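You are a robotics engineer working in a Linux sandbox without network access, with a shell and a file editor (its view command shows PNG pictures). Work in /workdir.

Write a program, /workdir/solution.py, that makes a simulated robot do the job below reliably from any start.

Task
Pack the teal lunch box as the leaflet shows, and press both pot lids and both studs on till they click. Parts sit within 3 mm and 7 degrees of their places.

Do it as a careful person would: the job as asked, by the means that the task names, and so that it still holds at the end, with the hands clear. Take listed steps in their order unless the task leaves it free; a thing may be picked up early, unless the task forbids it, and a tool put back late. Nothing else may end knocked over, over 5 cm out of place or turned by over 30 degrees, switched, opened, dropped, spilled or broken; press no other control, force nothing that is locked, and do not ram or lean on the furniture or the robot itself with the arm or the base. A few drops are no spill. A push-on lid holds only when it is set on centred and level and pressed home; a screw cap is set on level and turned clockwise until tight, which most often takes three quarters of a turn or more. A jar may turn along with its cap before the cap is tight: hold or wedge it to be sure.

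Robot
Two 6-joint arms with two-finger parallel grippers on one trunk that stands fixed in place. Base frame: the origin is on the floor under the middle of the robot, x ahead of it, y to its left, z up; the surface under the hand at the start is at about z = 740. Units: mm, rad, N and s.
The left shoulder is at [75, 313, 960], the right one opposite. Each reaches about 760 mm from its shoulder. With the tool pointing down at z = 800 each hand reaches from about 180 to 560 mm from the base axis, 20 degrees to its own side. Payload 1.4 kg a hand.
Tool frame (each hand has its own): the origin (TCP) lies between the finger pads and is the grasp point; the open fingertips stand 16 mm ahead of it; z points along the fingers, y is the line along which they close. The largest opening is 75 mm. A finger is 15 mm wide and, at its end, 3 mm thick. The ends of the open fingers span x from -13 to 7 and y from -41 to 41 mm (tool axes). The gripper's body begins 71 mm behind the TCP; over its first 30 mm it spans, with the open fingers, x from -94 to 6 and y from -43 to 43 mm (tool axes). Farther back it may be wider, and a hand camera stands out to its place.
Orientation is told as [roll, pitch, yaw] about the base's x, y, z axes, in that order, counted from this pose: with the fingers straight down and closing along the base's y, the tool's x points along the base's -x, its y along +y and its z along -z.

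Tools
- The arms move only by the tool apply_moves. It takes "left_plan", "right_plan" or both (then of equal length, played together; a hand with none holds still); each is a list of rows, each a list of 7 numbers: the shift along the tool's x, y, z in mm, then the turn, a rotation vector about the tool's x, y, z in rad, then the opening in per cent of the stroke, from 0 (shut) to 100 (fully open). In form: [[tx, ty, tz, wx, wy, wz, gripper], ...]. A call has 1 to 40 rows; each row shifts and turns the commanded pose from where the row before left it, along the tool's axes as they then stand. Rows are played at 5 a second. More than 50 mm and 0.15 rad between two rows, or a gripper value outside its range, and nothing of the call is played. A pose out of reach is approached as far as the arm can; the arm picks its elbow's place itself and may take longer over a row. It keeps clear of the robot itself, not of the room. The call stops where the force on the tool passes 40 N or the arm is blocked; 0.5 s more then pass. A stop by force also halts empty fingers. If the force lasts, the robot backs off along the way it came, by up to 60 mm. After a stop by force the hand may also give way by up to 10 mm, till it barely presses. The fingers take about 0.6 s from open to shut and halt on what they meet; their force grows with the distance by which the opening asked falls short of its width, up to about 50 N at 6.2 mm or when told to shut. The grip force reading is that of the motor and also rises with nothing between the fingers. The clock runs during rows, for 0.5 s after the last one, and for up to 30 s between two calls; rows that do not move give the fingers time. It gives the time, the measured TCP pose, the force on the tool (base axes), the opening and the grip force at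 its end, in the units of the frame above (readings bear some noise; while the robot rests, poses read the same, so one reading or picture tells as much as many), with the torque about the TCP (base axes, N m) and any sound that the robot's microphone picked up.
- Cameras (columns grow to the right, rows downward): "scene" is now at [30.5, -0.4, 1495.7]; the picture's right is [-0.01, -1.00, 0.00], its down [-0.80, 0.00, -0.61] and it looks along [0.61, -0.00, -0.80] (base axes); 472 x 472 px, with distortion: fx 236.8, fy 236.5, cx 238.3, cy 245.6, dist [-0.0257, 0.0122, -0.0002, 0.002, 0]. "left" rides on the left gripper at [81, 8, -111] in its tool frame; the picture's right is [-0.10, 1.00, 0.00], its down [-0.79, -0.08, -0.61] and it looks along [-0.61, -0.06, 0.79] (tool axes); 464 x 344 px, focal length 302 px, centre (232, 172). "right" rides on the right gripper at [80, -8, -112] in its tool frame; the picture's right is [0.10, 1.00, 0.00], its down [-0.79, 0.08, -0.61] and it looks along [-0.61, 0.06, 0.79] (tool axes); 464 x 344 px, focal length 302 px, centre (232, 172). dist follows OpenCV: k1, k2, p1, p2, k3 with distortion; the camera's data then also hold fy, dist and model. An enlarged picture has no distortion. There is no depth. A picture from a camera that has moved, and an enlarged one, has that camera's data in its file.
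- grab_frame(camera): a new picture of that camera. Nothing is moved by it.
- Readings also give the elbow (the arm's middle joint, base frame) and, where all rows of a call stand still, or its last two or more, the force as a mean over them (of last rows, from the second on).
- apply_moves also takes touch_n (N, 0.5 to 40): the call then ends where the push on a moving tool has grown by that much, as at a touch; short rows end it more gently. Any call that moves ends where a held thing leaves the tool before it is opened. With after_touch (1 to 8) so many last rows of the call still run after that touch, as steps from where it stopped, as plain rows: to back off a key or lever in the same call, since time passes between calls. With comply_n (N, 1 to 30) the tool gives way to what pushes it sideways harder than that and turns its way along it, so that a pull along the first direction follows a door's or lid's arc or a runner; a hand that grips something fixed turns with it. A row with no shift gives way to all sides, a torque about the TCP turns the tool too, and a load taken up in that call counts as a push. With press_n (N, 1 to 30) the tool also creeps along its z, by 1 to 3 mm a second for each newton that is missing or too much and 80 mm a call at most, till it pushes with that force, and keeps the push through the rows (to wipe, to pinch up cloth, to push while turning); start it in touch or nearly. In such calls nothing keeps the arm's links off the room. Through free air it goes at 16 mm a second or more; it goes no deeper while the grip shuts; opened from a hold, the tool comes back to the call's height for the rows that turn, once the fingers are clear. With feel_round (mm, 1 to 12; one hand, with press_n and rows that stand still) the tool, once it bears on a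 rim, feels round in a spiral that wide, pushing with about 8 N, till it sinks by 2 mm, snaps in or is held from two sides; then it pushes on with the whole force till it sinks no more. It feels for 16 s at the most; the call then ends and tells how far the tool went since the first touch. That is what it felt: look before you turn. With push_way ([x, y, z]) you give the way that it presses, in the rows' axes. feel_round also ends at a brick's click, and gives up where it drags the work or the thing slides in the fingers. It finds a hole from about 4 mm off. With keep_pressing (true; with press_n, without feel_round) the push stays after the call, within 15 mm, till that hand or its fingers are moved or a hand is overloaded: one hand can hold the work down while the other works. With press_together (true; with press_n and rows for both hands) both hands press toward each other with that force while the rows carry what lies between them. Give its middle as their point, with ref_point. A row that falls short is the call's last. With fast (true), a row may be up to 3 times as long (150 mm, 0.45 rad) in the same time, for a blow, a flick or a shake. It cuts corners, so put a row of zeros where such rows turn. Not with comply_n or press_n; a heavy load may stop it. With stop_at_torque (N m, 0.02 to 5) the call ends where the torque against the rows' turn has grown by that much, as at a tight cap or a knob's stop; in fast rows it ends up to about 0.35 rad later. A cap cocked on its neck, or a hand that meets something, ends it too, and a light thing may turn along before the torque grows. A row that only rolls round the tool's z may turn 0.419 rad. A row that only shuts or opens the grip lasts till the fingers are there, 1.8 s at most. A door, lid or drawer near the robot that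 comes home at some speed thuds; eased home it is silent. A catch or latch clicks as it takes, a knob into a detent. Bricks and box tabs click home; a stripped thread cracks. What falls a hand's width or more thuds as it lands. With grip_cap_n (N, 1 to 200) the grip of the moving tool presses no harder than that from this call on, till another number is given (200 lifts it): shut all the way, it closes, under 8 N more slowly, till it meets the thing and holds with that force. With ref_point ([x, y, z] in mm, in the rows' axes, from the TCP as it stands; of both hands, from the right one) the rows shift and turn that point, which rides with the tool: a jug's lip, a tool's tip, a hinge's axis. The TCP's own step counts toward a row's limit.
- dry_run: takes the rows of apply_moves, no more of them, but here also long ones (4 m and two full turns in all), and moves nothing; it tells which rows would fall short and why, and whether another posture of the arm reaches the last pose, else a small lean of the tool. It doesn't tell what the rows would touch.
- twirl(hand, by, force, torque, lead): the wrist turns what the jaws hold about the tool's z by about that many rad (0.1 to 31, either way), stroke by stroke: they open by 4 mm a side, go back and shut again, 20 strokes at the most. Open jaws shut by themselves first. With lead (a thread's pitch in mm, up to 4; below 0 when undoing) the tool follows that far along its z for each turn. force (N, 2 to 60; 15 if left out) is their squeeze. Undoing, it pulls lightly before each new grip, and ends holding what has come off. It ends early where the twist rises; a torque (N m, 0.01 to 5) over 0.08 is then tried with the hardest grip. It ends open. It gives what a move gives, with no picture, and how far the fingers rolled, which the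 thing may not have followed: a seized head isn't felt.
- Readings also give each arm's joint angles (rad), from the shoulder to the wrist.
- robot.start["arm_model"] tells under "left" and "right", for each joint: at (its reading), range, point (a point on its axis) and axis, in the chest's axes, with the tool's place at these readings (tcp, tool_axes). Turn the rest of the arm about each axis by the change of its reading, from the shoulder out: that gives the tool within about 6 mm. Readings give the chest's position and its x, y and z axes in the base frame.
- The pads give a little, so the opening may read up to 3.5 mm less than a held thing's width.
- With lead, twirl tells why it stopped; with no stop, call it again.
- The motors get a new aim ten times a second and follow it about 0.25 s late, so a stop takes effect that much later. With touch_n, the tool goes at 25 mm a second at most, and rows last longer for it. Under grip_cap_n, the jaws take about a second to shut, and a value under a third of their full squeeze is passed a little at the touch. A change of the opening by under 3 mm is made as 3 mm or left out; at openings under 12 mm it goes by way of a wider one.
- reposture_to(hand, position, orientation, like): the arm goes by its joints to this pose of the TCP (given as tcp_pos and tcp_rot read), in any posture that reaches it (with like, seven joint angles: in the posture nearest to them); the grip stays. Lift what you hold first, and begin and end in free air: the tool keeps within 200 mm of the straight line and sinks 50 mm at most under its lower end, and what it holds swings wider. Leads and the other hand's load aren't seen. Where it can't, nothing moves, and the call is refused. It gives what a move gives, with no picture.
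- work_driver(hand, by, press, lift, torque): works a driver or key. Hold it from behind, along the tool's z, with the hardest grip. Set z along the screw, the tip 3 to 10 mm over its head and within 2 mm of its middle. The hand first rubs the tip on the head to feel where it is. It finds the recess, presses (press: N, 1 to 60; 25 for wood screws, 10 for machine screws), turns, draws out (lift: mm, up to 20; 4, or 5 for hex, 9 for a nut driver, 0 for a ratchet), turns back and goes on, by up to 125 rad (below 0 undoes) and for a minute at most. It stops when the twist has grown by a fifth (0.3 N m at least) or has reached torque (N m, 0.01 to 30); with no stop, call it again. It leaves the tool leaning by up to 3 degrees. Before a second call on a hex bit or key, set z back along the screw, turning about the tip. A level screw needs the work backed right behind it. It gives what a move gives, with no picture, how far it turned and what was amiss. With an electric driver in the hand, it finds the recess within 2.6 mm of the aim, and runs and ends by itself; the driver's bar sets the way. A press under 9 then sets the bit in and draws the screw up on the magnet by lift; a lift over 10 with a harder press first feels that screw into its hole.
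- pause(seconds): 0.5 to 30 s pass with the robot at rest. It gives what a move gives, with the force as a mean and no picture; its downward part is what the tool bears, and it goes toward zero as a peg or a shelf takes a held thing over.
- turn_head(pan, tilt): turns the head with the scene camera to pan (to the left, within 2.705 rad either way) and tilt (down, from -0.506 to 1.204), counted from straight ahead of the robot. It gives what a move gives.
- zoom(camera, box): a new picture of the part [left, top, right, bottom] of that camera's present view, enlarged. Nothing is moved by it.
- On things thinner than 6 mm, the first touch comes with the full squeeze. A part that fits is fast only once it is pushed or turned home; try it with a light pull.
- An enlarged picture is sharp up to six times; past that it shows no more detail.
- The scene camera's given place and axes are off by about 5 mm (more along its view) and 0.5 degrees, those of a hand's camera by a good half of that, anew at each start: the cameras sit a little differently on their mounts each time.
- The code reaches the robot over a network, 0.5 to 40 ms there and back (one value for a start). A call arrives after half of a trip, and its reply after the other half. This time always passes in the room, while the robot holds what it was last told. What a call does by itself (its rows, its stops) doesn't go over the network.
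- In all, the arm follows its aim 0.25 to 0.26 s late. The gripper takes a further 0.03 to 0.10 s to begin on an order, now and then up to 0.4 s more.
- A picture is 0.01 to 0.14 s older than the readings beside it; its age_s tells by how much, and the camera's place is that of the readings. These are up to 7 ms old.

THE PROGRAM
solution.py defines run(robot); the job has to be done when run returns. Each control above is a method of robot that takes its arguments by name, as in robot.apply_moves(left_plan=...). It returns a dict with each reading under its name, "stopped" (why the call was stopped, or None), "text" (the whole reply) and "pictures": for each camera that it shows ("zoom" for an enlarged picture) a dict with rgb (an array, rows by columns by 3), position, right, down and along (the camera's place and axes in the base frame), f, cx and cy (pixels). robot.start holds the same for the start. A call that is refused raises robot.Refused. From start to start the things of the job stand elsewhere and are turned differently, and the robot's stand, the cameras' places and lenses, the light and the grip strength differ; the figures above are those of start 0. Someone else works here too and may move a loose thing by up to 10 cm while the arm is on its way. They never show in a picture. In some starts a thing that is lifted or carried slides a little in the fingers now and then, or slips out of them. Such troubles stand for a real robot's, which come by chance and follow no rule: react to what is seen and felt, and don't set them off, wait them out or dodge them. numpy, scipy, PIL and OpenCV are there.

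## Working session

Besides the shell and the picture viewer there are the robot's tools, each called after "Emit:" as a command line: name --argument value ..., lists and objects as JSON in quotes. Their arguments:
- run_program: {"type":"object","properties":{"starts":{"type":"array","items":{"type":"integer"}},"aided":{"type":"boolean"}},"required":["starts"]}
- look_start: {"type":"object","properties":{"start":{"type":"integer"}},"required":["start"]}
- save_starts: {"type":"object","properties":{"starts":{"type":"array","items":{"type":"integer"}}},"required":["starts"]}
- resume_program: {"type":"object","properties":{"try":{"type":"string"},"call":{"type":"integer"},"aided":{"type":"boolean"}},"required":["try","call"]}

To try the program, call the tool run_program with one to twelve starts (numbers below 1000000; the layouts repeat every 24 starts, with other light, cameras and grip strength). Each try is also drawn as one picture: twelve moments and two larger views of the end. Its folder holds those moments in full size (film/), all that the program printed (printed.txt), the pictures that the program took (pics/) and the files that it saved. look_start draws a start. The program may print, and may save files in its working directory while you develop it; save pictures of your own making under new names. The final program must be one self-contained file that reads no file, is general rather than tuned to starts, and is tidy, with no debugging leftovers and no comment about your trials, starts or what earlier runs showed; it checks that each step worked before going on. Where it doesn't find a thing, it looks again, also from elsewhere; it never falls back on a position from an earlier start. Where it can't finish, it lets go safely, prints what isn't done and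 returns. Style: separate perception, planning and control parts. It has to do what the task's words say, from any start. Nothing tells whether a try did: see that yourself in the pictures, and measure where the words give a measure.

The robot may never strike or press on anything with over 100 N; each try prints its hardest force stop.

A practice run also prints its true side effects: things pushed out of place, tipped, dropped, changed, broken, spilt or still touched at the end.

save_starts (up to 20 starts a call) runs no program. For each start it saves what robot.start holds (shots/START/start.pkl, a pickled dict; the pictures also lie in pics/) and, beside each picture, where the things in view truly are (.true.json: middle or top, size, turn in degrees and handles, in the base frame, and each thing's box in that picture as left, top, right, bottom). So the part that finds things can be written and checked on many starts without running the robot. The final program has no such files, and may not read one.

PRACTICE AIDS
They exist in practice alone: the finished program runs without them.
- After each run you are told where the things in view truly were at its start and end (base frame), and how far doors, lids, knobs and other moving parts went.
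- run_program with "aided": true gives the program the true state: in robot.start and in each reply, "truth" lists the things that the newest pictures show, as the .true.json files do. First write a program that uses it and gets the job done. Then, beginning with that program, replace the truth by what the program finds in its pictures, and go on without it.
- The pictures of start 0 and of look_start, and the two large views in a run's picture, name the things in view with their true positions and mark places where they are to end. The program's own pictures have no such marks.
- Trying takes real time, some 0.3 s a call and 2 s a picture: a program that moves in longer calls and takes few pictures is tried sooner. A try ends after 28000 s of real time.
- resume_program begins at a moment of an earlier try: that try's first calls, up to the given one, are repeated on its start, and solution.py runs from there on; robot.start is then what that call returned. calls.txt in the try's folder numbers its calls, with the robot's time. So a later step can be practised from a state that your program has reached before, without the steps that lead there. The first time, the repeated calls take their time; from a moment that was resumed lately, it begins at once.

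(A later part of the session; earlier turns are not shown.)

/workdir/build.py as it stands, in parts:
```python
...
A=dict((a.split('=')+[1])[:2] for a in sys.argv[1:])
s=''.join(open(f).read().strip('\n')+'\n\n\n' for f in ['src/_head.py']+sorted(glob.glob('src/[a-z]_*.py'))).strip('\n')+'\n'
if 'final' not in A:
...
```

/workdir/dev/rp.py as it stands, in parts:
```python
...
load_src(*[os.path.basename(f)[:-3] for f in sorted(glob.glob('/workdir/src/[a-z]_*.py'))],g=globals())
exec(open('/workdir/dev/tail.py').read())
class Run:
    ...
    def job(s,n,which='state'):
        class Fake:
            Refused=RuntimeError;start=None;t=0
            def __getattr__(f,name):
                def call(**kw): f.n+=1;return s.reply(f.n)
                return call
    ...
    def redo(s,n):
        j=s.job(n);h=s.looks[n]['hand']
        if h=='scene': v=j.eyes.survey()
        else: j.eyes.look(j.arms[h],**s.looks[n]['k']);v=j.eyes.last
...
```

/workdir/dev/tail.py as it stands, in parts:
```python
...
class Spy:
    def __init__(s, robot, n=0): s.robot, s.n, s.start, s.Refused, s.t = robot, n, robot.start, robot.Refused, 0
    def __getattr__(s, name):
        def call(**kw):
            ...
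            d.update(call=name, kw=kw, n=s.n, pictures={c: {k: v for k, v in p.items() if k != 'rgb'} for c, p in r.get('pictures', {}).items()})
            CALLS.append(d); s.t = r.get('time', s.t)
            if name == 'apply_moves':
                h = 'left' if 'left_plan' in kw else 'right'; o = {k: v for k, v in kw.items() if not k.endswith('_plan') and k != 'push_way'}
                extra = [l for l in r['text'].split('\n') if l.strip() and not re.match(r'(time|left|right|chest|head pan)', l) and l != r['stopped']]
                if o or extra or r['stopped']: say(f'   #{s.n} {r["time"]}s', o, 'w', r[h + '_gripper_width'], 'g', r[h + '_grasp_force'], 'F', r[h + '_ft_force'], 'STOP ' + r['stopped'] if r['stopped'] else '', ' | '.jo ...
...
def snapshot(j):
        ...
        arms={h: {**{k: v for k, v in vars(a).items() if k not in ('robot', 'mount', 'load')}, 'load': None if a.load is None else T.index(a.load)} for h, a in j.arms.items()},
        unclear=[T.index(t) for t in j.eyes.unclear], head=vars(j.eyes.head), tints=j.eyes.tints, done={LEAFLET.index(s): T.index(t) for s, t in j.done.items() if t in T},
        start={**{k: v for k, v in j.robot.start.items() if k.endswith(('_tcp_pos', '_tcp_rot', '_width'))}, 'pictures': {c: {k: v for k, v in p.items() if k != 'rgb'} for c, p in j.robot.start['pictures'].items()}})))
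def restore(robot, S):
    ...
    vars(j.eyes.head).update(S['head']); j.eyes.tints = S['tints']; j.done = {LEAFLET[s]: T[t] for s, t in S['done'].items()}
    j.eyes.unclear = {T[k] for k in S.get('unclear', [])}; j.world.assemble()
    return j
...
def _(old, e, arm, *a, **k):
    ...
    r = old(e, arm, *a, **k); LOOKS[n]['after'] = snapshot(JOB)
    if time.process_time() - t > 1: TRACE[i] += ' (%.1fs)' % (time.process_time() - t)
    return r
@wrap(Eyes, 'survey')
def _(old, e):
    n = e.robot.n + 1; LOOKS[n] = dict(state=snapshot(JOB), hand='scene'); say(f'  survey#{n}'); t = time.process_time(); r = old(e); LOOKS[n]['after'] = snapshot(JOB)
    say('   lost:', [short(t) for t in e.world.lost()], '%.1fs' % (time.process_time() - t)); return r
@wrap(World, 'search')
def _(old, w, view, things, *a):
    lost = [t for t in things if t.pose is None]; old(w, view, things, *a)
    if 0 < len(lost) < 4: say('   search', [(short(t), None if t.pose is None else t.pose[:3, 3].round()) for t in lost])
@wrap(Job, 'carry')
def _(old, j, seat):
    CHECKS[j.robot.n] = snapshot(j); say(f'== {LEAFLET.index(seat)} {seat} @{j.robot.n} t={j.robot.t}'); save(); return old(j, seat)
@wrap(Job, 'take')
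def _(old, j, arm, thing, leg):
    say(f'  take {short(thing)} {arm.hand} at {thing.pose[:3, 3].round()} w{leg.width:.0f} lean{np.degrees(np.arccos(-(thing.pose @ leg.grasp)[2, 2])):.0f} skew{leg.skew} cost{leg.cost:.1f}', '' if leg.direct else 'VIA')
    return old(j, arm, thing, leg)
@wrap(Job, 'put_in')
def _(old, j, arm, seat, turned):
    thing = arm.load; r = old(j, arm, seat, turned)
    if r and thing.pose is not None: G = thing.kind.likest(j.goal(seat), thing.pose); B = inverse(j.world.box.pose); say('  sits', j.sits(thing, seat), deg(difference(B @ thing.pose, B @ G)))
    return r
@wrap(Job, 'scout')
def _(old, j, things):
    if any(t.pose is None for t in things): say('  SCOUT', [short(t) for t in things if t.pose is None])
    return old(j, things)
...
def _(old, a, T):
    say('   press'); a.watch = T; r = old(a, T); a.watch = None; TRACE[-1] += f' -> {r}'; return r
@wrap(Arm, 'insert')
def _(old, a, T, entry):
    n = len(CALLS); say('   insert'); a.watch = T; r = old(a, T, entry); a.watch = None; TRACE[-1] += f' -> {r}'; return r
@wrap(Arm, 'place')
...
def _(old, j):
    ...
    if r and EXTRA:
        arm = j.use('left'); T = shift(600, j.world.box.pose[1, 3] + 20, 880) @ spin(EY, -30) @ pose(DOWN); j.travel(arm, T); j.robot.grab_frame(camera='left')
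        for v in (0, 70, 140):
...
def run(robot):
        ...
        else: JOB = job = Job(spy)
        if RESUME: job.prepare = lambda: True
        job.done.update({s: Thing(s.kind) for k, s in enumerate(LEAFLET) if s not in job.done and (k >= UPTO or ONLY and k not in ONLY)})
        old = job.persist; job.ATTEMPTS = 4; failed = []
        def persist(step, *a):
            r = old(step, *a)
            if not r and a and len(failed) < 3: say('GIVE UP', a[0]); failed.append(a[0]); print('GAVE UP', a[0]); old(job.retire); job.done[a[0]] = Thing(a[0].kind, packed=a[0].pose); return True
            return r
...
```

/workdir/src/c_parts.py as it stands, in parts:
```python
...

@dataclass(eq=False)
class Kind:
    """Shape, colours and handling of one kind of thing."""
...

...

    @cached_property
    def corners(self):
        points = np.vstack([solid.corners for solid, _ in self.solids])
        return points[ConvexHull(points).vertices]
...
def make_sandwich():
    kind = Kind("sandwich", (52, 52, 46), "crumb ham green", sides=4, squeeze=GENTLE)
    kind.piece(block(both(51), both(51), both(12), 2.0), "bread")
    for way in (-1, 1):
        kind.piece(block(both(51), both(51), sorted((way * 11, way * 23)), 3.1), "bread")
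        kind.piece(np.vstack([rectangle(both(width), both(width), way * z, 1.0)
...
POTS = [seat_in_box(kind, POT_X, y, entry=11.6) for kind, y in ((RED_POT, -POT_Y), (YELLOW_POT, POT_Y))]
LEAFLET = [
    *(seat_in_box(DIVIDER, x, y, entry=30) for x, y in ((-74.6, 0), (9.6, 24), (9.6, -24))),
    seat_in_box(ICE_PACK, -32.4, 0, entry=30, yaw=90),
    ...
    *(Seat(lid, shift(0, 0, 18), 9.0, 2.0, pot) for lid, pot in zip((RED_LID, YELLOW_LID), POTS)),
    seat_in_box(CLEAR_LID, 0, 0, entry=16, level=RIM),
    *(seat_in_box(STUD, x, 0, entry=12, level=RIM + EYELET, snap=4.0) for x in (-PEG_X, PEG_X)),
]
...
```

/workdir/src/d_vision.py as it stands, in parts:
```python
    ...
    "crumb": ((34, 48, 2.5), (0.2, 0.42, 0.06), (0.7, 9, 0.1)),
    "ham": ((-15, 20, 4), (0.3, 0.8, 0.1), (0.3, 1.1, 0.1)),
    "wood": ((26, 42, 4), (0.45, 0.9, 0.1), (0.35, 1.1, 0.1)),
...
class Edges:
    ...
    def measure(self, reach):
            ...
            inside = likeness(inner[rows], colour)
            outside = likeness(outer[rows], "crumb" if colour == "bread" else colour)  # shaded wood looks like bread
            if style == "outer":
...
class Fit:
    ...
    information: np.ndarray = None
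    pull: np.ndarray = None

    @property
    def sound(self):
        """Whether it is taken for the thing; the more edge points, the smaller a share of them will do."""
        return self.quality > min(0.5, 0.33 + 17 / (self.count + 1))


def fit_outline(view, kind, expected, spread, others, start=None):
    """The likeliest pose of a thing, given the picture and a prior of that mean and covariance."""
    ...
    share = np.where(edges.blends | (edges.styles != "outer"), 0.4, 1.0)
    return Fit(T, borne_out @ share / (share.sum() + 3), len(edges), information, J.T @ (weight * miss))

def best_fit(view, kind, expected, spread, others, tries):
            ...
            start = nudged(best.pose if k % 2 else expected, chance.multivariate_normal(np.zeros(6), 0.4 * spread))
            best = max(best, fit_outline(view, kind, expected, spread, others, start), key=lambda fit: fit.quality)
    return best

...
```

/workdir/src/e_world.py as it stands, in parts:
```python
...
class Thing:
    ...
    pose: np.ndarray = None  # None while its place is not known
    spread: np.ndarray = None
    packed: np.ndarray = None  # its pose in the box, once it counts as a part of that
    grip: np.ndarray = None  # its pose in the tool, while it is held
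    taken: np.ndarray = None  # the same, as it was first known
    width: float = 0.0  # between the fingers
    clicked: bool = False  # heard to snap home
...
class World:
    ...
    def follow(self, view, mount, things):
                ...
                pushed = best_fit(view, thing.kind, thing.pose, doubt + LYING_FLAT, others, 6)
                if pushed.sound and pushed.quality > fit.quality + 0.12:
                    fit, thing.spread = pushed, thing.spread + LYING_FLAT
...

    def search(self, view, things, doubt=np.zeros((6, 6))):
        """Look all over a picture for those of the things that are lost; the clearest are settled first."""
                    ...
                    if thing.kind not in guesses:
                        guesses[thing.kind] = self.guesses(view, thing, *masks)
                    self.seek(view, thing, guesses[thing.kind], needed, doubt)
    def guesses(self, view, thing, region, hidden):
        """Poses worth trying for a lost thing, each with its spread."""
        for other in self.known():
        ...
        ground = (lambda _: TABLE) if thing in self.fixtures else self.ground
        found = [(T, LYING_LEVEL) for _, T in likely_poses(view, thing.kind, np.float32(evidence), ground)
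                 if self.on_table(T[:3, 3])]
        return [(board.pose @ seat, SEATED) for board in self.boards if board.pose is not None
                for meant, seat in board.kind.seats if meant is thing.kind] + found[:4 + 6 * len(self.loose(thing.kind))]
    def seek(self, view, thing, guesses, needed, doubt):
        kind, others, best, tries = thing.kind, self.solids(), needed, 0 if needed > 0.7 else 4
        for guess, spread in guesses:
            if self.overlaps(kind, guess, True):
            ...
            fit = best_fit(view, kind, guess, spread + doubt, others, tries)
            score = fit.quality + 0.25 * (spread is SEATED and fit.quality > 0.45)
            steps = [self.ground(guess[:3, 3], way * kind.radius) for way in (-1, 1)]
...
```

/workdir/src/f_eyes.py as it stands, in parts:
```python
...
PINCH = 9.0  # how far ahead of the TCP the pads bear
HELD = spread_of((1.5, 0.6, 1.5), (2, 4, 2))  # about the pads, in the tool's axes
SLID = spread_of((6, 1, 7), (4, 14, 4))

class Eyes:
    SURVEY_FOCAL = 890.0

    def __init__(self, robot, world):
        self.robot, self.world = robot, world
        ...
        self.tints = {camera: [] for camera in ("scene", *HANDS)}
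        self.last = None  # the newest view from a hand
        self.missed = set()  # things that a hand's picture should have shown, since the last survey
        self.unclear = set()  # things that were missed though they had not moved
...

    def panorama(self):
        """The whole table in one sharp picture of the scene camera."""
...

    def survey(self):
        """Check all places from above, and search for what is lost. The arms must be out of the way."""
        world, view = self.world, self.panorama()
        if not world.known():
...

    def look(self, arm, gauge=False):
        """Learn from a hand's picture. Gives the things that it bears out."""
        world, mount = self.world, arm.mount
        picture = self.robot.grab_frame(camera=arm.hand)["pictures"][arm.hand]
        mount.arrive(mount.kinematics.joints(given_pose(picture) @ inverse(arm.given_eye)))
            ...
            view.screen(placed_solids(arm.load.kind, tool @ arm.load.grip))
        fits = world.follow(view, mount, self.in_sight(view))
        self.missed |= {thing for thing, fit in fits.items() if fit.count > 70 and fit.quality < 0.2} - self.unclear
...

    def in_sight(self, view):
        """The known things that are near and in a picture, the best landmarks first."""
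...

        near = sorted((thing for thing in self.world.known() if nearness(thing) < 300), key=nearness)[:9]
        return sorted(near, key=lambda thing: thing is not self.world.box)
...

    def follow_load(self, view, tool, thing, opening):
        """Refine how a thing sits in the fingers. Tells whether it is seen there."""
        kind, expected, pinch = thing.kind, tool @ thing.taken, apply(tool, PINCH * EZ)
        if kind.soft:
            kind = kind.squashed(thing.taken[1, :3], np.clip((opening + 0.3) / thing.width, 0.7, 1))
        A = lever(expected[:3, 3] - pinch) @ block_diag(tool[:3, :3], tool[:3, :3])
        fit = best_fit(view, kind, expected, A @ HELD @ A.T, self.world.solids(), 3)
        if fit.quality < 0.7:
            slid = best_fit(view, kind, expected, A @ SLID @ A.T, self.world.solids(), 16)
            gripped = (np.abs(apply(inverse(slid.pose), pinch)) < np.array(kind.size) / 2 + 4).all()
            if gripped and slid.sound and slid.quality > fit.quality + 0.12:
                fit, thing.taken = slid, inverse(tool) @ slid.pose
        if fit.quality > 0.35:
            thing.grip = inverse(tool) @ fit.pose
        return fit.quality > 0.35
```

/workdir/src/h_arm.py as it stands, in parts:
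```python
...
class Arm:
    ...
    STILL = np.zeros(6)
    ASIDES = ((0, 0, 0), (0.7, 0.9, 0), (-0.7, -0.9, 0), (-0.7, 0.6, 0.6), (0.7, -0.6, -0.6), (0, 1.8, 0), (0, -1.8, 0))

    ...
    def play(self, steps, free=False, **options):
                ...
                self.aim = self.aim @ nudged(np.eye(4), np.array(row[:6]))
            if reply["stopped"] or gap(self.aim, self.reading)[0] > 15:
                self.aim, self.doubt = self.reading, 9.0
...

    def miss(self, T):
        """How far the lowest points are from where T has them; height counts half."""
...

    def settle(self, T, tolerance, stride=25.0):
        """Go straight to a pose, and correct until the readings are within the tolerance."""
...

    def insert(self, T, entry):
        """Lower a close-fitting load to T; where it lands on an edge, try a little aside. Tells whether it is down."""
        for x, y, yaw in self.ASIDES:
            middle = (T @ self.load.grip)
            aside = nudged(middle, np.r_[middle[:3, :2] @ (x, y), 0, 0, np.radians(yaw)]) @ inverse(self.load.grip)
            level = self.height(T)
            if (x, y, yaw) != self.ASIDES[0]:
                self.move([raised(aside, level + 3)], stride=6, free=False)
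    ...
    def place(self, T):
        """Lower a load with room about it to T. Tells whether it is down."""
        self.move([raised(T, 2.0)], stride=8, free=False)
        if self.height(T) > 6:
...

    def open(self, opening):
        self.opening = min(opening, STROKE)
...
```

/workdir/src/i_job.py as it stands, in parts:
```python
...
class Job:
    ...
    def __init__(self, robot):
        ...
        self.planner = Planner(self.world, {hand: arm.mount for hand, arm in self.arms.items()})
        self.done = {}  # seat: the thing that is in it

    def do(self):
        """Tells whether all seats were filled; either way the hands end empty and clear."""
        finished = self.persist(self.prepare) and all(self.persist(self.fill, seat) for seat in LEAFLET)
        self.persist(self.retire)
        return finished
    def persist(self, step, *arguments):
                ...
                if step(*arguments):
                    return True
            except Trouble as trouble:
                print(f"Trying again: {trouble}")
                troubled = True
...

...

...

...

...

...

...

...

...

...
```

View /workdir/tmp/a.png

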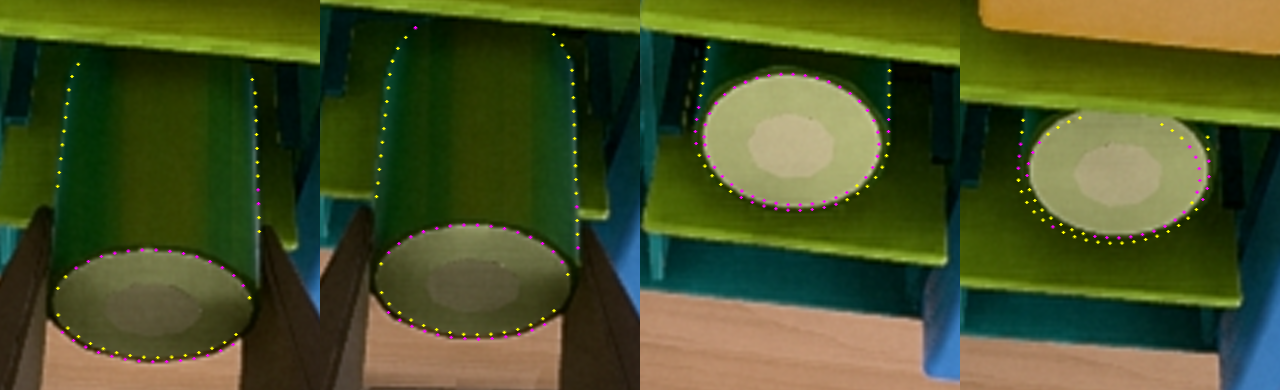

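```bash
cd /workdir && cat dev/ed.py && cp -r src tmp/src_018 && python3 - <<'E'
exec(open('dev/ed.py').read())
edit('src/d_vision.py',
('''    "ham": (''','''    "glare": ((24, 50, 3), (0.17, 0.3, 0.04), (0.72, 9, 0.08)),
    "ham": ('''),
('''    pull: np.ndarray = None

''','''    pull: np.ndarray = None
    surprise: float = 0.0  # its squared distance from the expected pose, in deviations

    @property
    def support(self):
        """The edge points that it explains beyond chance, less a toll for being unlikely."""
        return (self.quality - 0.2) * self.count - 4 * np.log1p(self.surprise / 4)

'''),
('''    return Fit(T, borne_out @ share / (share.sum() + 3), len(edges), information, J.T @ (weight * miss))''',
'''    drift = difference(T, expected)
    return Fit(T, borne_out @ share / (share.sum() + 3), len(edges), information, J.T @ (weight * miss),
               drift @ stiffness @ drift)'''),
('''key=lambda fit: fit.quality)
    return best''','''key=lambda fit: fit.support)
    return best'''),
('''"crumb" if colour == "bread" else colour)  # shaded wood looks like bread''','''colour.replace("bread glare", "crumb glare"))  # shaded wood is like bread'''),
)
edit('src/c_parts.py',
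('''both(12), 2.0), "bread")''','''both(12), 2.0), "bread glare")'''),
('''3.1), "bread")''','''3.1), "bread glare")'''),
)
edit('src/e_world.py',
('''    taken: np.ndarray = None  # the same, as it was first known
''',''),
('''    spread: np.ndarray = None
    packed''','''    spread: np.ndarray = None  # of its pose; while it is held, of its grip about the pads
    packed'''),
('''                if pushed.sound and pushed.quality > fit.quality + 0.12:''','''                if pushed.sound and pushed.support > fit.support + 0.12 * fit.count:'''),
('''    def search(self, view, things, doubt=np.zeros((6, 6))):''','''    def search(self, view, things, doubt=np.zeros((6, 6)), hints=()):'''),
('''                        guesses[thing.kind] = self.guesses(view, thing, *masks)''','''                        guesses[thing.kind] = [*hints, *self.guesses(view, thing, *masks)]'''),
('''        """Poses worth trying for a lost thing, each with its spread."""''','''        """Poses worth trying for a lost thing."""'''),
('''        found = [(T, LYING_LEVEL) for''','''        found = [Guess(T, LYING_LEVEL) for'''),
('''[(board.pose @ seat, SEATED) for''','''[Guess(board.pose @ seat, SEATED, 0.25) for'''),
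('''        for guess, spread in guesses:''','''        for guess, spread, credit in guesses:'''),
('''            score = fit.quality + 0.25 * (spread is SEATED and fit.quality > 0.45)''','''            score = fit.quality + credit * (fit.quality > 0.45)'''),
('''@dataclass(eq=False)
class Sighting:''','''class Guess(NamedTuple):
    pose: np.ndarray
    spread: np.ndarray
    credit: float = 0.0  # how much worse it may fit than a pose that nothing speaks for


@dataclass(eq=False)
class Sighting:'''),
)
edit('src/_head.py',('''cached_property
''','''cached_property
from typing import NamedTuple
'''))
edit('src/f_eyes.py',
(('''HELD = spread''','''

class Eyes'''),'''HELD = spread_of((1.5, 0.6, 1.5), (2, 3, 2))  # about the pads, in the tool's axes
SLID = spread_of((4, 1, 4), (3, 10, 3))
'''),
('''    SURVEY_FOCAL = 890.0

''',''),
('''        self.last = None  # the newest view from a hand
''','''        self.overview, self.last = None, None  # the scene camera's plain view, and the newest near view
'''),
(('''    def panorama(self):''','''    def survey'''),'''    def face_table(self):
        self.robot.turn_head(pan=0.0, tilt=1.0)
        picture = self.robot.grab_frame(camera="scene")["pictures"]["scene"]
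        self.overview = View(picture["rgb"], picture["f"], np.array([picture["cx"], picture["cy"]]), given_pose(picture))

    def enlarged(self, points, times):
        """One picture of the scene camera, enlarged so many times, that takes in all the points."""
        side = len(self.overview.rgb)
        pixels, size = self.overview.project(points)[0].clip(0, side), int(side / times)
        starts = []
        for low, high in zip(pixels.min(axis=0), pixels.max(axis=0)):
            count = max(int(np.ceil((high - low - 8) / (size - 8))), 1)
            firsts = np.linspace(low, high - size, count) if count > 1 else np.array([(low + high - size) / 2])
            starts.append([int(first) for first in firsts.clip(0, side - size)])
        picture = stitch([self.robot.zoom(camera="scene", box=[u, v, u + size, v + size])["pictures"]["zoom"]
                          for v in starts[1] for u in starts[0]])
        self.head.given = given_pose(picture)
        return self.view("scene", picture, self.head)

'''),
('''self.world, self.panorama()''','''self.world, self.enlarged(block((140, 780), (-620, 720), (TABLE, TABLE + 50)), 3.75)'''),
('''    def look(self, arm, gauge=False):''','''    def inspect(self, thing):
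        """Look closely from above at a thing, or at the box if it is there. Gives the things that are borne out."""
        box = self.world.box
        subject = box if box.pose is not None and gap(box.pose, thing.pose)[0] < box.kind.radius + 10 else thing
        return self.learn(self.enlarged(apply(subject.pose, subject.kind.corners), 5.6), self.head)

    def look(self, arm, gauge=False):'''),
('''        world, mount = self.world, arm.mount
''','''        mount = arm.mount
'''),
(('''        fits = world.follow(view, mount, self.in_sight(view))''','''    def in_sight'''),'''        return seen | self.learn(view, mount)

    def learn(self, view, mount):
        fits = self.world.follow(view, mount, self.in_sight(view))
        self.missed |= {thing for thing, fit in fits.items() if fit.count > 70 and fit.quality < 0.2} - self.unclear
        self.last = view
        return {thing for thing, fit in fits.items() if fit.sound}

'''),
('''if nearness(thing) < 300)''','''if nearness(thing) < view.focal)'''),
)
s=open('src/f_eyes.py').read()
s=s[:s.index('    def follow_load')]+'''    def follow_load(self, view, tool, thing, opening):
        """Refine how a thing sits in the fingers. Tells whether it is seen there."""
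        kind, expected, pinch = thing.kind, tool @ thing.grip, apply(tool, PINCH * EZ)
        if kind.soft:
            kind = kind.squashed(thing.grip[1, :3], np.clip((opening + 0.3) / thing.width, 0.7, 1))
        A = lever(expected[:3, 3] - pinch) @ block_diag(tool[:3, :3], tool[:3, :3])
        down, others = np.r_[tool[:3, 1] * tool[2, 1] - EZ, 0, 0, 0], self.world.solids()  # the way it would slide
        spread, slack = A @ (thing.spread + 0.03 * HELD) @ A.T, A @ SLID @ A.T + 50 * np.outer(down, down)
        fit = best_fit(view, kind, expected, A @ HELD @ A.T, others, 3)
        if fit.quality < 0.7:
            slid = best_fit(view, kind, nudged(expected, 5 * down), slack, others, 16)
            gripped = (np.abs(apply(inverse(slid.pose), pinch)) < np.array(kind.size) / 2 + 6).all()
            if gripped and slid.sound and slid.support > fit.support + 0.12 * fit.count:
                fit, spread = slid, spread + slack
        if fit.quality < 0.35:
            return False
        T, after, misfit = blended(expected, spread, fit)
        if misfit > 20:
            T, after, _ = blended(expected, spread + slack, fit)
        thing.grip, thing.spread = inverse(tool) @ T, np.linalg.solve(A, np.linalg.solve(A, after).T)
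        return True


def blended(expected, spread, fit):
    """The pose and spread that agree best with a prior and a fit, and how far those disagree.

    The errors of an outline's points are not independent, and are larger where few of them are borne out.
    """
    trust, stiffness = 0.003 + 0.05 * window(fit.quality, 0.85, 1, 0.45) ** 2, np.linalg.inv(spread)
    offset, after = difference(expected, fit.pose), np.linalg.inv(trust * fit.information + stiffness)
    step = after @ (trust * fit.pull + stiffness @ offset)
    return nudged(fit.pose, step), after, offset @ stiffness @ (offset - step)
'''
open('src/f_eyes.py','w').write(s)
edit('src/h_arm.py',
('''if reply["stopped"] or gap(self.aim, self.reading)[0] > 15:''','''if reply["stopped"] or gap(self.aim, self.reading)[0] > (15 if free else 45):'''),
(('''    def miss(self, T):''','''    def settle'''),'''    def lag(self, T):
        """Where the lowest points are, from where T has them."""
        points = self.lowest(T)
        return apply(self.pose, points) - apply(T, points)

    def miss(self, T, height_counts=0.5):
        return np.linalg.norm(self.lag(T) * (1, 1, height_counts), axis=1).max()

    def height(self, T):
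        return self.lag(T)[:, 2].mean()

'''),
('''    def insert(self, T, entry):''','''    def insert(self, T, entry, scatter):'''),
('''        for x, y, yaw in self.ASIDES:
            middle = (T @ self.load.grip)
''','''        for count, (x, y, yaw) in enumerate(self.ASIDES * (scatter, scatter, 1)):
            middle = T @ self.load.grip
'''),
('''            if (x, y, yaw) != self.ASIDES[0]:''','''            if count:'''),
('''    ASIDES = ((0, 0, 0), (0.7, 0.9, 0), (-0.7, -0.9, 0), (-0.7, 0.6, 0.6), (0.7, -0.6, -0.6), (0, 1.8, 0), (0, -1.8, 0))''',
'''    ASIDES = np.array([(0, 0, 0), (0.7, 0.9, 0), (-0.7, -0.9, 0), (-0.9, 0.6, 0.6), (0.9, -0.6, -0.6),
                       (0, 1.8, 0), (0, -1.8, 0)])  # mm along the load's x and y, and degrees about the upright'''),
(('''        self.move([raised(T, 2.0)], stride=8, free=False)''','''    def open('''),'''        low = raised(T, 1.0)
        self.move([low], stride=8, free=False)
        if self.height(T) > 6:
            return False
        for tolerance in (0.9, 1.0, 1.1, 1.3, 1.6):
            if self.miss(low, 0.2) > tolerance:  # the joints stick on a short way, so a hop does better
                self.aim = between(self.aim, self.reading, 0.3 * (self.height(T) > 1.5))
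                self.move([raised(T, 9)], [low], stride=8, free=False)
        return True

'''),
)
edit('src/i_job.py',
('''        self.robot.turn_head(pan=0.0, tilt=1.0)
''','''        self.eyes.face_table()
'''),
(('''    def find(self''','''    def watch'''),'''    def find(self, arm, thing, hints):
        """Look for a thing that the last picture did not bear out: in that picture, then from elsewhere."""
        thing.lose(hints[0].pose)
        self.world.search(self.eyes.last, [thing], hints=hints)
        if thing.pose is None:
            self.regard(arm, thing.spot, 260)
            self.world.search(self.eyes.last, [thing], hints=hints)
        if thing.pose is not None:
            self.eyes.missed.discard(thing)

'''),
('''[(planned, LYING_LEVEL)]''','''[Guess(planned, LYING_LEVEL, 0.15)]'''),
('''        thing.grip = thing.taken = grip
        thing.width, arm.load = leg.width, thing
''','''        thing.grip, thing.spread, thing.width, arm.load = grip, HELD, leg.width, thing
'''),
('''        for _ in range(3):
            arm.move([target(above)], stride=12)''','''        for scatter in (1.0, 1.5, 2.0):
            arm.move([target(above)], stride=12)'''),
('''seat.entry - seat.snap) if''','''seat.entry - seat.snap, scatter) if'''),
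('''                return True
        self.rise(arm)''','''                return True
            thing.spread = HELD
        self.rise(arm)'''),
(('''        arm.open(STROKE)
        if thing not in''','''def run('''),'''        self.clear()
        if thing not in self.eyes.inspect(thing) and not thing.clicked:
            self.find(arm, thing, [Guess(resting, LYING_LEVEL, 0.15), Guess(left_at, LYING_ANYHOW, 0.05)])


'''),
)
E
sed -n 1,40p src/f_eyes.py
```

```text
def edit(f,*pairs):
    f='/workdir/'+f;s=open(f).read()
    for a,b in pairs:
        if isinstance(a,tuple): i=s.index(a[0]);a=s[i:s.index(a[1],i+1)] if a[1] else s[i:]
        assert a in s,(f,a[:70]); s=s.replace(a,b)
    open(f,'w').write(s)


# ----------------------------------------------------------------------------------------------
# Perception: taking pictures and learning from them
# ----------------------------------------------------------------------------------------------

PINCH = 9.0  # how far ahead of the TCP the pads bear
HELD = spread_of((1.5, 0.6, 1.5), (2, 3, 2))  # about the pads, in the tool's axes
SLID = spread_of((4, 1, 4), (3, 10, 3))


class Eyes:
    def __init__(self, robot, world):
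        self.robot, self.world = robot, world
        self.head = Mount(spread_of((0.01, 0.01, 8), (0.6, 0.6, 0.001)))  # its other errors merely shift the frame
        self.tints = {camera: [] for camera in ("scene", *HANDS)}
        self.overview, self.last = None, None  # the scene camera's plain view, and the newest near view
        self.missed = set()  # things that a hand's picture should have shown, since the last survey
        self.unclear = set()  # things that were missed though they had not moved

    def view(self, camera, picture, mount):
        """A picture with its colours balanced and its camera placed."""
        rgb, tints = picture["rgb"], self.tints[camera]
        tint = table_tint(rgb[:, rgb.shape[1] // 4:-rgb.shape[1] // 4] if camera == "scene" else rgb)
        tints += [] if tint is None else [tint]
        gain = TABLE_TINT / np.median(tints, axis=0) if tints else 1.0
        view = View(np.float32(rgb * gain), picture["f"], np.array([picture["cx"], picture["cy"]]),
                    mount.camera(mount.state))
        view.screen(robot_solids([PLATFORM]))
        return view

    def face_table(self):
        self.robot.turn_head(pan=0.0, tilt=1.0)
        picture = self.robot.grab_frame(camera="scene")["pictures"]["scene"]
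        self.overview = View(picture["rgb"], picture["f"], np.array([picture["cx"], picture["cy"]]), given_pose(picture))

    def enlarged(self, points, times):
        """One picture of the scene camera, enlarged so many times, that takes in all the points."""
        side = len(self.overview.rgb)
        pixels, size = self.overview.project(points)[0].clip(0, side), int(side / times)
```

```bash
cd /workdir && python3 - <<'E'
exec(open('dev/ed.py').read())
edit('src/h_arm.py',
('''                self.aim = between(self.aim, self.reading, 0.3 * (self.height(T) > 1.5))
                self.move([raised(T, 9)], [low], stride=8, free=False)''','''                self.move([raised(T, 9)], [low], stride=8, free=self.height(T) > 1.0)'''))
edit('src/c_parts.py',
('''LEAFLET = [
    *(seat_in_box(DIVIDER''','''CONTENTS = [
    *(seat_in_box(DIVIDER'''),
('''POTS)),
    seat_in_box(CLEAR_LID''','''POTS)),
]
LEAFLET = CONTENTS + [
    seat_in_box(CLEAR_LID'''))
edit('src/i_job.py',
('''        self.done = {}  # seat: the thing that is in it
''','''        self.done = {}  # seat: the thing that is in it
        self.leeway = dict.fromkeys(LEAFLET, 1.8)  # mm, for a part that nothing guides; it grows with each try
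'''),
('''        finished = self.persist(self.prepare) and all(self.persist(self.fill, seat) for seat in LEAFLET)
''','''        finished = (self.persist(self.prepare) and all(self.persist(self.fill, seat) for seat in CONTENTS)
                    and self.persist(self.review) and all(self.persist(self.fill, seat) for seat in LEAFLET))
'''),
('''        self.clear(but=self.arms[hand])
        return self.arms[hand]
''','''        self.clear(but=self.arms[hand])
        return self.arms[hand]

    def use_nearer(self, point):
        return self.use("left" if point[1] > 0 else "right")
'''),
('''self.use("left" if point[1] > 0 else "right"), point, 280)''','''self.use_nearer(point), point, 280)'''),
('''def find(self, arm, thing, hints)''','''def find(self, thing, hints)'''),
('''self.regard(arm, thing.spot, 260)''','''self.regard(self.use_nearer(thing.spot), thing.spot, 260)'''),
('''self.find(arm, thing, [''','''self.find(thing, ['''),
('''    def watch(self, arm, *things):''','''    def review(self):
        """Look at the loose food once more, and count it as not yet packed till it is found to sit right."""
        for seat in [seat for seat in self.done if not seat.entry]:
            self.world.unpack(self.done.pop(seat))
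            self.allow(seat)
        self.clear()
        seen = self.eyes.inspect(self.world.box)
        for thing in [thing for thing in self.world.known() if thing.kind.soft and thing not in seen]:
            self.find(thing, [Guess(thing.pose, LYING_LEVEL, 0.15)])
        return True

    def watch(self, arm, *things):'''),
('''(4.0 if seat.entry else 2.3) and angle < 5.0
''','''(4.0 if seat.entry else self.leeway[seat]) and angle < 5.0

    def allow(self, seat):
        self.leeway[seat] = min(self.leeway[seat] + 0.2, 2.8)
'''),
('''                thing.clicked = seat.snap > 0 and arm.press(target())
''','''                thing.clicked = seat.snap > 0 and arm.press(target())
                self.allow(seat)
'''),
)
edit('dev/tail.py',
('''(time|left|right|chest|head pan)''','''(time|left|right|chest|head pan|.*stops so far)'''),
('''            CALLS.append(d);''','''            if r.get('pictures'): s.truth = r.get('truth')
            CALLS.append(d);'''),
('''s.start, s.Refused, s.t = robot, n, robot.start, robot.Refused, 0''','''s.start, s.Refused, s.t, s.truth = robot, n, robot.start, robot.Refused, 0, None'''),
('''        unclear=[''','''        over=None if j.eyes.overview is None else (j.eyes.overview.rgb.shape, j.eyes.overview.focal, j.eyes.overview.centre, j.eyes.overview.pose), leeway=list(j.leeway.values()),
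        unclear=['''),
('''    j.eyes.unclear = {''','''    if S.get('over'): j.eyes.overview = View(np.zeros(S['over'][0], np.uint8), *S['over'][1:])
    j.leeway.update(zip(LEAFLET, S.get('leeway', [])))
    for t, d in zip(T, S['things']):
        if t.grip is not None and 'taken' in d: t.spread = HELD
    j.eyes.unclear = {'''),
('''    if time.process_time() - t > 1: TRACE[i] += ' (%.1fs)' % (time.process_time() - t)
    return r
''','''    if time.process_time() - t > 1: TRACE[i] += ' (%.1fs)' % (time.process_time() - t)
    if arm.load is not None: TRACE[i] += error(arm.load, arm.pose @ arm.load.grip)
    return r
NAMES = {'teal lunch box': 'lunch box', 'ham sandwich': 'sandwich', 'cheese block': 'cheese', 'cucumber chunk': 'cucumber', 'clear lunch box lid': 'clear lid', 'press stud': 'stud'}
BOXTRUE = [None]
def middle(t, T): c = (BOX if t is JOB.world.box else t.kind).corners; return apply(T, (c.min(0) + c.max(0)) / 2)
def error(t, T):
    """estimate minus truth, both from the box's middle, in the base's axes"""
    truth = getattr(JOB.robot, 'truth', None)
    if not isinstance(truth, list) or T is None or JOB.world.box.pose is None: return ''
    box = [u for u in truth if u['name'] == 'teal lunch box']; BOXTRUE[0] = box[0] if box else BOXTRUE[0]
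    same = [u for u in truth if NAMES.get(u['name'], u['name']) == t.kind.name]
    if not same or BOXTRUE[0] is None: return ''
    rel = middle(t, T) - middle(JOB.world.box, JOB.world.box.pose); u = min(same, key=lambda u: np.linalg.norm(rel - np.array(u['centre']) + BOXTRUE[0]['centre']))
    return f' ERR{rel - np.array(u["centre"]) + BOXTRUE[0]["centre"]} tilt {slant(T):.0f}/{u["tilt"]}'
@wrap(Eyes, 'inspect')
def _(old, e, thing):
    n = e.robot.n + 1; LOOKS[n] = dict(state=snapshot(JOB), hand='scene', thing=e.world.things.index(thing)); say(f'  inspect#{n}'); r = old(e, thing); TRACE[-1] += error(thing, thing.pose); return r
@wrap(Job, 'review')
def _(old, j):
    say('== review'); r = old(j)
    for t in j.world.known():
        if t.kind.soft: s = min((s for s in LEAFLET if s.kind is t.kind), key=lambda s: gap(j.goal(s), t.pose)[0]); TRACE[-1] += f' | {short(t)} {(inverse(j.goal(s)) @ t.pose)[:2, 3]}'
    return r
'''),
('''def _(old, a, T, entry):
    n = len(CALLS); say('   insert'); a.watch = T; r = old(a, T, entry)''','''def _(old, a, T, *p):
    n = len(CALLS); say('   insert'); a.watch = T; r = old(a, T, *p)'''),
('''a.watch = None; TRACE[-1] += f' -> {r}'; return r
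@wrap(Arm, 'lower')''','''a.watch = None; TRACE[-1] += f' -> {r}'
    if r and a.robot.truth is not None: a.robot.grab_frame(camera=a.hand); TRACE[-1] += error(a.load, a.pose @ a.load.grip)
    return r
@wrap(Arm, 'lower')'''),
(('''        arm = j.use('left'); T = shift(600''','''    return r'''),'''        arm = j.use('left'); T = shift(680, j.world.box.pose[1, 3] + 25, 905) @ spin(EY, -66) @ pose(DOWN); j.travel(arm, T); arm.move([T]); j.robot.grab_frame(camera='left')
        for v in (20, 70, 120):
            for u in (90, 160, 230, 300): j.robot.zoom(camera='left', box=[u, v, u + 78, v + 58])
'''),
('''job.done[a[0]] = Thing(a[0].kind, packed=a[0].pose); return True''','''job.done[a[0]] = Thing(a[0].kind, packed=a[0].pose); return True'''),
('''        if RESUME: job.prepare = lambda: True
''','''        if RESUME: job.prepare = lambda: True
        unpack = job.world.unpack; job.world.unpack = lambda t: unpack(t) if t in job.world.things else None
        if UPTO < 14 or ONLY or RESUME and len(job.done) > 13: job.review = lambda: True
'''),
('''            r = old(step, *a)
''','''            if a and a[0] in failed: job.done[a[0]] = Thing(a[0].kind, packed=a[0].pose)
            r = old(step, *a)
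'''),
)
edit('dev/rp.py',
('''        if h=='scene': v=j.eyes.survey()''','''        if 'thing' in s.looks[n]: j.eyes.inspect(j.world.things[s.looks[n]['thing']]);v=j.eyes.last
        elif h=='scene':
            got=[];old=j.eyes.enlarged;j.eyes.enlarged=lambda *a: got.append(old(*a)) or got[-1];j.eyes.survey();v=got[0]'''),
('''Refused=RuntimeError;start=None;t=0''','''Refused=RuntimeError;start=None;t=0;truth=None'''),
('''                def call(**kw): f.n+=1;return s.reply(f.n)''','''                def call(**kw): f.n+=1;r=s.reply(f.n);f.truth=r.get('truth');return r'''),
('''Refused=RuntimeError''','''Refused=RuntimeError'''))
E
grep -n "stops so far" runs/018_start1/trace.txt | head -2 | cut -c1-300
cd dev; export OMP_NUM_THREADS=1 OPENBLAS_NUM_THREADS=1; cat > hs.py <<'E'
"""replay the held looks of a run with the present estimator, carrying the grip along"""
from hv import *
for name in sys.argv[1:]:
    R=Run(name);prev=None
    for n,L in R.looks.items():
        if L['hand']=='scene' or L['state']['arms'][L['hand']]['load'] is None: prev=None;continue
        j,arm,v,tool,t,w=held_view(R,n)
        if prev is not None: t.grip,t.spread=prev
        else: t.spread=HELD;g0=t.grip;print('\n',short(t),end=' ')
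        TRACE.append('');r=j.eyes.follow_load(v,tool,t,w);prev=t.grip,t.spread
        print(n,'/'.join(FITS),deg(difference(t.grip,g0)).round(1),end=' ')
E
python3 hs.py 018_start1 | cut -c1-250
```

```text
197:   #452 490.7s {} w 56.9 g 33.2 F [-2.7, -0.8, 13.8] STOP stopped in row 10 (right hand): the force on the tool passed its limit at 42 N (the readings are from after the stop); the commanded pose is now the measured one heard: snap | stops so far: 1, the hardest at 42 N
199:   #453 491.4s {} w 56.9 g 33.3 F [-4.6, -2.5, 9.8]  stops so far: 1, the hardest at 42 N 1>-0.8(1.6,-2.7)F10 -> True

 div2 57 93 [ 1.6 -0.2  0.8  0.3  2.1  0.4] 59 89 [ 1.7 -0.2  0.9  0.4  2.2  0.4] 62 91 [ 1.7 -0.2  1.   0.4  2.2  0.4] 
 div1 82 93 [ 0.3 -0.2 -0.4  0.1  0.8 -0.1] 84 93 [ 0.4 -0.2 -0.4  0.   1.1 -0.2] 88 93 [ 0.5 -0.1 -0.7 -0.2  1.  -0.3] 
 div0 110 93 [ 1.4  0.2 -0.4 -0.6  2.4  0. ] 112 84 [ 1.5  0.2 -0.6 -0.9  2.4 -0. ] 115 90 [ 1.8  0.4 -1.  -1.1  2.2 -0.1] 
 icepac 136 88 [-0.9  0.1 -0.6 -0.2 -0.8 -0.2] 138 93 [ 0.2 -0.1  0.4 -0.1  1.1  0. ] 142 93 [ 0.5 -0.   0.3 -0.1  1.3 -0. ] 
 san0 163 79 [-1.4 -0.  -0.4 -0.2 -0.   0. ] 165 90 [-1.3  0.1 -0.4 -0.3  0.1  0.1] 169 92 [-1.4  0.1 -0.2 -0.4  0.1  0.1] 
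 san1 191 67/92 [ 1.  -0.1 11.2  0.2  0.6 -0. ] 193 79 [ 1.2 -0.1 10.8  0.2  0.4  0. ] 196 80 [ 1.3 -0.  10.6  0.2  0.4  0.1] 199 84 [ 5.  -0.3  4.3  0.8 11.5  0. ] 
 san1 218 76 [-1.1 -0.1 -0.7  0.3 -1.   0.2] 220 79 [-1.2 -0.1 -0.8  0.3 -1.2  0.3] 
 san1 236 85 [ 1.3 -0.1  0.6  0.1  0.4 -0. ] 238 76 [ 1.3  0.   0.3 -0.3 -0.  -0.1] 242 82 [ 1.4  0.   0.4 -0.2  0.3 -0.1] 
 che 260 62/64 [-0.4  0.1  0.1 -0.1 -0.6  0.2] 262 95 [-0.7  0.1  0.5 -0.3 -0.7  0.1] 266 95 [-0.7  0.1  0.6 -0.4 -0.5  0. ] 
 cuc 282 90 [ 0.   0.2 -1.1 -0.3 -0.6  0.1] 284 69/69 [ 0.2  0.3 -1.2 -0.4 -0.6  0.1] 287 56/50 [ 0.1  0.3 -1.1 -0.3 -0.7  0.1] 
 cuc 305 81 [ 0.1 -0.1 -0.2  0.5 -1.  -0.2] 307 74 [ 0.3 -0.1 -0.1  0.7 -1.1 -0.3] 310 52/58 [ 0.3 -0.1 -0.1  0.7 -1.2 -0.3] 
 cuc 328 69/71 [-0.5  0.3 -0.9 -0.3 -0.4  0.2] 330 72 [-0.3  0.3 -1.3 -0.3 -0.4  0.2] 334 56/54 [-0.3  0.3 -1.3 -0.3 -0.5  0.2] 
 fla 363 67/70 [-0.8 -0.  -0.1  0.1 -0.6  0.1] 365 75 [-0.9 -0.   0.   0.2 -0.7  0.2] 369 62/70 [-0.9 -0.   0.   0.2 -0.7  0.2] 
 redpot 387 79 [-1.1 -0.  -0.7  0.2 -0.3 -0.1] 389 68/67 [-0.9 -0.1 -0.7  0.2 -0.3 -0.1] 393 75 [-0.9 -0.1 -0.6  0.3 -0.6 -0.2] 
 yelpot 411 57/57 [-0.4 -0.1 -0.3  0.2 -0.4 -0.1] 413 79 [ 0.5 -0.3 -0.3  0.3 -0.8 -0.2] 416 76 [ 0.6 -0.2 -0.5  0.2 -0.9 -0.1] 
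 redpotlid 437 89 [-1.8  0.1 -0.6 -0.2 -0.4  0. ] 439 92 [-1.7  0.2 -0.7 -0.2 -0.4  0. ] 442 91 [-1.6  0.1 -0.8 -0.  -0.4  0. ] 
 yelpotlid 466 90 [ 0.6  0.1  0.4 -0.1 -0.5  0.1] 468 86 [ 0.7  0.2  0.2 -0.  -0.3  0. ] 473 92 [ 1.   0.2 -0.   0.1  0.1  0. ] 
 clelid 494 82 [ 0.   0.1  0.1  0.1 -0.3 -0. ] 496 79 [ 0.1  0.1  0.1  0.1 -0.4 -0. ] 499 78 [ 0.2  0.   0.   0.  -0.5 -0.1] 
 stu0 522 89 [-0.9 -0.1 -0.9  0.2 -0.4 -0.2] 524 81 [-0.7 -0.2 -1.2  0.3 -0.8 -0.2] 527 88 [-0.6 -0.2 -1.2  0.3 -1.1 -0.2] 
 stu1 551 89 [-0.6  0.1 -0.3 -0.1 -0.6 -0. ] 553 91 [-0.5  0.1 -0.3 -0.2 -0.4 -0. ] 556 87 [-0.4  0.2 -0.4 -0.2 -0.3 -0. ] 
```

```bash
cd /workdir; cd dev; cat pl1.py sv1.py; cat ../truth.py
```

```text
from dbg import *
import re
G=load_src('a_geom','b_kin','c_parts','d_vision','e_world','f_eyes','g_plan',g=globals())
def get_world(s):
    f=f'/workdir/tmp/world{s}.pkl'
    if not os.path.exists(f):
        pic=pickle.load(open(f'/workdir/tmp/mosaic{s}.pkl','rb'));w=pic['rgb'].shape[1]
        view=View(np.float32(pic['rgb']*TABLE_TINT/table_tint(pic['rgb'][:,w//4:3*w//4])),pic['f'],np.array([pic['cx'],pic['cy']]),given_pose(pic));view.screen(np.eye(4),[Solid(PLATFORM)])
        m=Mount(spread_of((.01,.01,8),(.6,.6,.001)));m.given=view.pose;W=World()
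        W.search(view,W.things[:3],spread_of((0,0,8),.6))
        for t in W.known(): t.pose=t.kind.standing(pose(turn_onto(t.pose[:3,2],EZ)@t.pose[:3,:3],t.pose[:3,3]),TABLE);t.spread=LYING_LEVEL
        W.follow(view,m,W.known());W.search(view,W.things)
        pickle.dump([t.pose for t in W.things],open(f,'wb'))
    W=World()
    for t,p in zip(W.things,pickle.load(open(f,'rb'))): t.pose=p
    if s==8:
        W.all(SANDWICH)[1].pose=shift(195,314,763)@spin(EZ,-107);W.all(STUD)[1].pose=W.all(STUD)[1].pose@spin(EX,180);W.all(RED_POT)[0].pose=shift(355,561,761)
    return W
def describe(T): return f"L{np.degrees(np.arccos(-T[2,2])):.0f}"
if __name__=='__main__':
  for s in map(int,sys.argv[1:]):
    W=get_world(s);eye=shift(81,8,-111);P=Planner(W,{h:ArmMount(h,eye) for h in HANDS});o=[];t0=time.time()
    for i,seat in enumerate(LEAFLET):
        kind=seat.kind;t=[t for t in W.all(kind) if t.packed is None][0];goal=W.all(seat.base)[0].pose@seat.pose;d='';T=inverse(W.box.pose)@goal
        if os.environ.get('ONLY') and str(i) not in os.environ['ONLY'].split(','): t.pose=goal;t.packed=T;continue
        if t.pose is None: o.append('LOST '+kind.name);t.pose=goal;t.packed=T;continue
        for n in range(4):
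            leg=P.first_leg(t,goal)
            if leg is None: d+=f' NONE at {t.pose[:3,3].round()}';break
            d+=f" {leg.hand[0]}{leg.cost:.1f} w{leg.width:.0f} {describe(t.pose@leg.grasp)}";sk=abs(leg.skew)
            if sk>1: d+=f's{sk:.0f}'
            if os.environ.get('ONLY'): d+=f' p{apply(leg.grasp,PINCH*EZ).round()}'
            if leg.direct: break
            t.grip=inverse(leg.grasp);t.width=leg.width;t.pose=P.stopover(leg.hand,t,goal);t.grip=None;d+='>'
            if t.pose is None: d+='NOSTOP';break
        t.pose=goal;t.packed=T;o.append(kind.name.replace('yellow','y')[:9]+d)
    o=[x for x in o if "NO" in x or ">" in x or "LOST" in x or re.search(r's\d',x) or os.environ.get("ALL") or os.environ.get('ONLY')]
    print('==',s,round(time.time()-t0),'s:','; '.join(o),flush=True)
from dbg import *
G=load_src('a_geom','b_kin','c_parts','d_vision','e_world',g=globals())
def survey(s):
    pic=pickle.load(open(f'/workdir/tmp/mosaic{s}.pkl','rb'));w=pic['rgb'].shape[1]
    tint=table_tint(pic['rgb'][:,w//4:3*w//4])
    view=View(np.float32(pic['rgb']*TABLE_TINT/tint),pic['f'],np.array([pic['cx'],pic['cy']]),given_pose(pic),[(np.eye(4),PLATFORM,None)])
    m=Mount(spread_of((.01,.01,8),(.6,.6,.001)));m.given=view.pose;W=World()
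    W.search(view,W.things[:3],spread_of((0,0,8),.6))
    for t in W.known(): t.pose=t.kind.standing(pose(turn_onto(t.pose[:3,2],EZ)@t.pose[:3,:3],t.pose[:3,3]),TABLE);t.spread=LYING_LEVEL
    W.follow(view,m,W.known())
    W.search(view,W.things,least=.3)
    for t in W.known(): t.spread=t.spread+spread_of((3,3,0),0)
    W.follow(view,m,W.known())
    return view,m,W
if __name__=='__main__':
  ims=[]
  for s in map(int,sys.argv[1:]):
    t0=time.time();view,m,W=survey(s);T=pickle.load(open(f'/workdir/runs/008_start{s}/things.pkl','rb'))
    print('==',s,round(time.time()-t0,1),'s cam',m.state*[1,1,1,57,57,57],'LOST',[str(t) for t in W.lost()])
    o=[];ref=centre(W.box,G)-T[0]['centre']
    for t in W.known():
        f=fit_outline(view,t.kind,t.pose,t.spread+JOGGED,W.solids(but=t));c=centre(t,G)-ref
        C=[u for u in T if NAMES.get(u['name'],u['name'])==t.kind.name];u=min(C,key=lambda u:np.linalg.norm(u['centre']-c)) if C else None
        tilt=np.degrees(np.arccos(min(1,t.pose[2,2] if not t.kind.two_way else abs(t.pose[2,2]))))
        if u and np.linalg.norm(c-u['centre'])<60:
            if f.quality<.66 or np.linalg.norm(c-u['centre'])>6 or abs(tilt-u['tilt'])>4: o.append(f"{t} q{f.quality:.2f} {(c-u['centre']).round().astype(int).tolist()} T{tilt:.0f}/{u['tilt']}".replace(', ',','))
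        elif f.quality<.8: o.append(f"{t} q{f.quality:.2f} @{c.round().astype(int).tolist()} T{tilt:.0f} y{heading(t.pose):.0f}".replace(', ',','))
    print('   '+'; '.join(o));c=view.project(W.box.pose[:3,3])[0].astype(int);ims.append(draw_world(view,W,G)[max(0,c[1]-230):c[1]+250,max(0,c[0]-680):c[0]+100])
  show(ims[:4],cols=2)
import json,sys,glob,pickle
def things(s):
    T=[]
    for c in ('scene','left','right'):
        for t in json.load(open(f'shots/{s}/pics/000_{c}.true.json'))['things']:
            if not any(u['name']==t['name'] and u['centre']==t['centre'] for u in T): T.append(t)
    return T
if __name__=='__main__':
  for s in sys.argv[1:]:
    st=pickle.load(open(f'shots/{s}/start.pkl','rb'))
    sc=st['pictures']['scene']
    print('==',s, 'L',st['left_tcp_pos'],'R',st['right_tcp_pos'],'cam',sc['position'],sc['f'],st['head pan, tilt'], st['chest position'])
    print('  ', '; '.join(f"{t['name'].replace('lunch box ','').replace('ham ','').replace(' block','').replace(' chunk','').replace('press ','')} {[int(x) for x in t['centre']]} y{t['yaw']:.0f}"+(f" T{t['tilt']}" if t['tilt'] else '') for t in things(s)))
```

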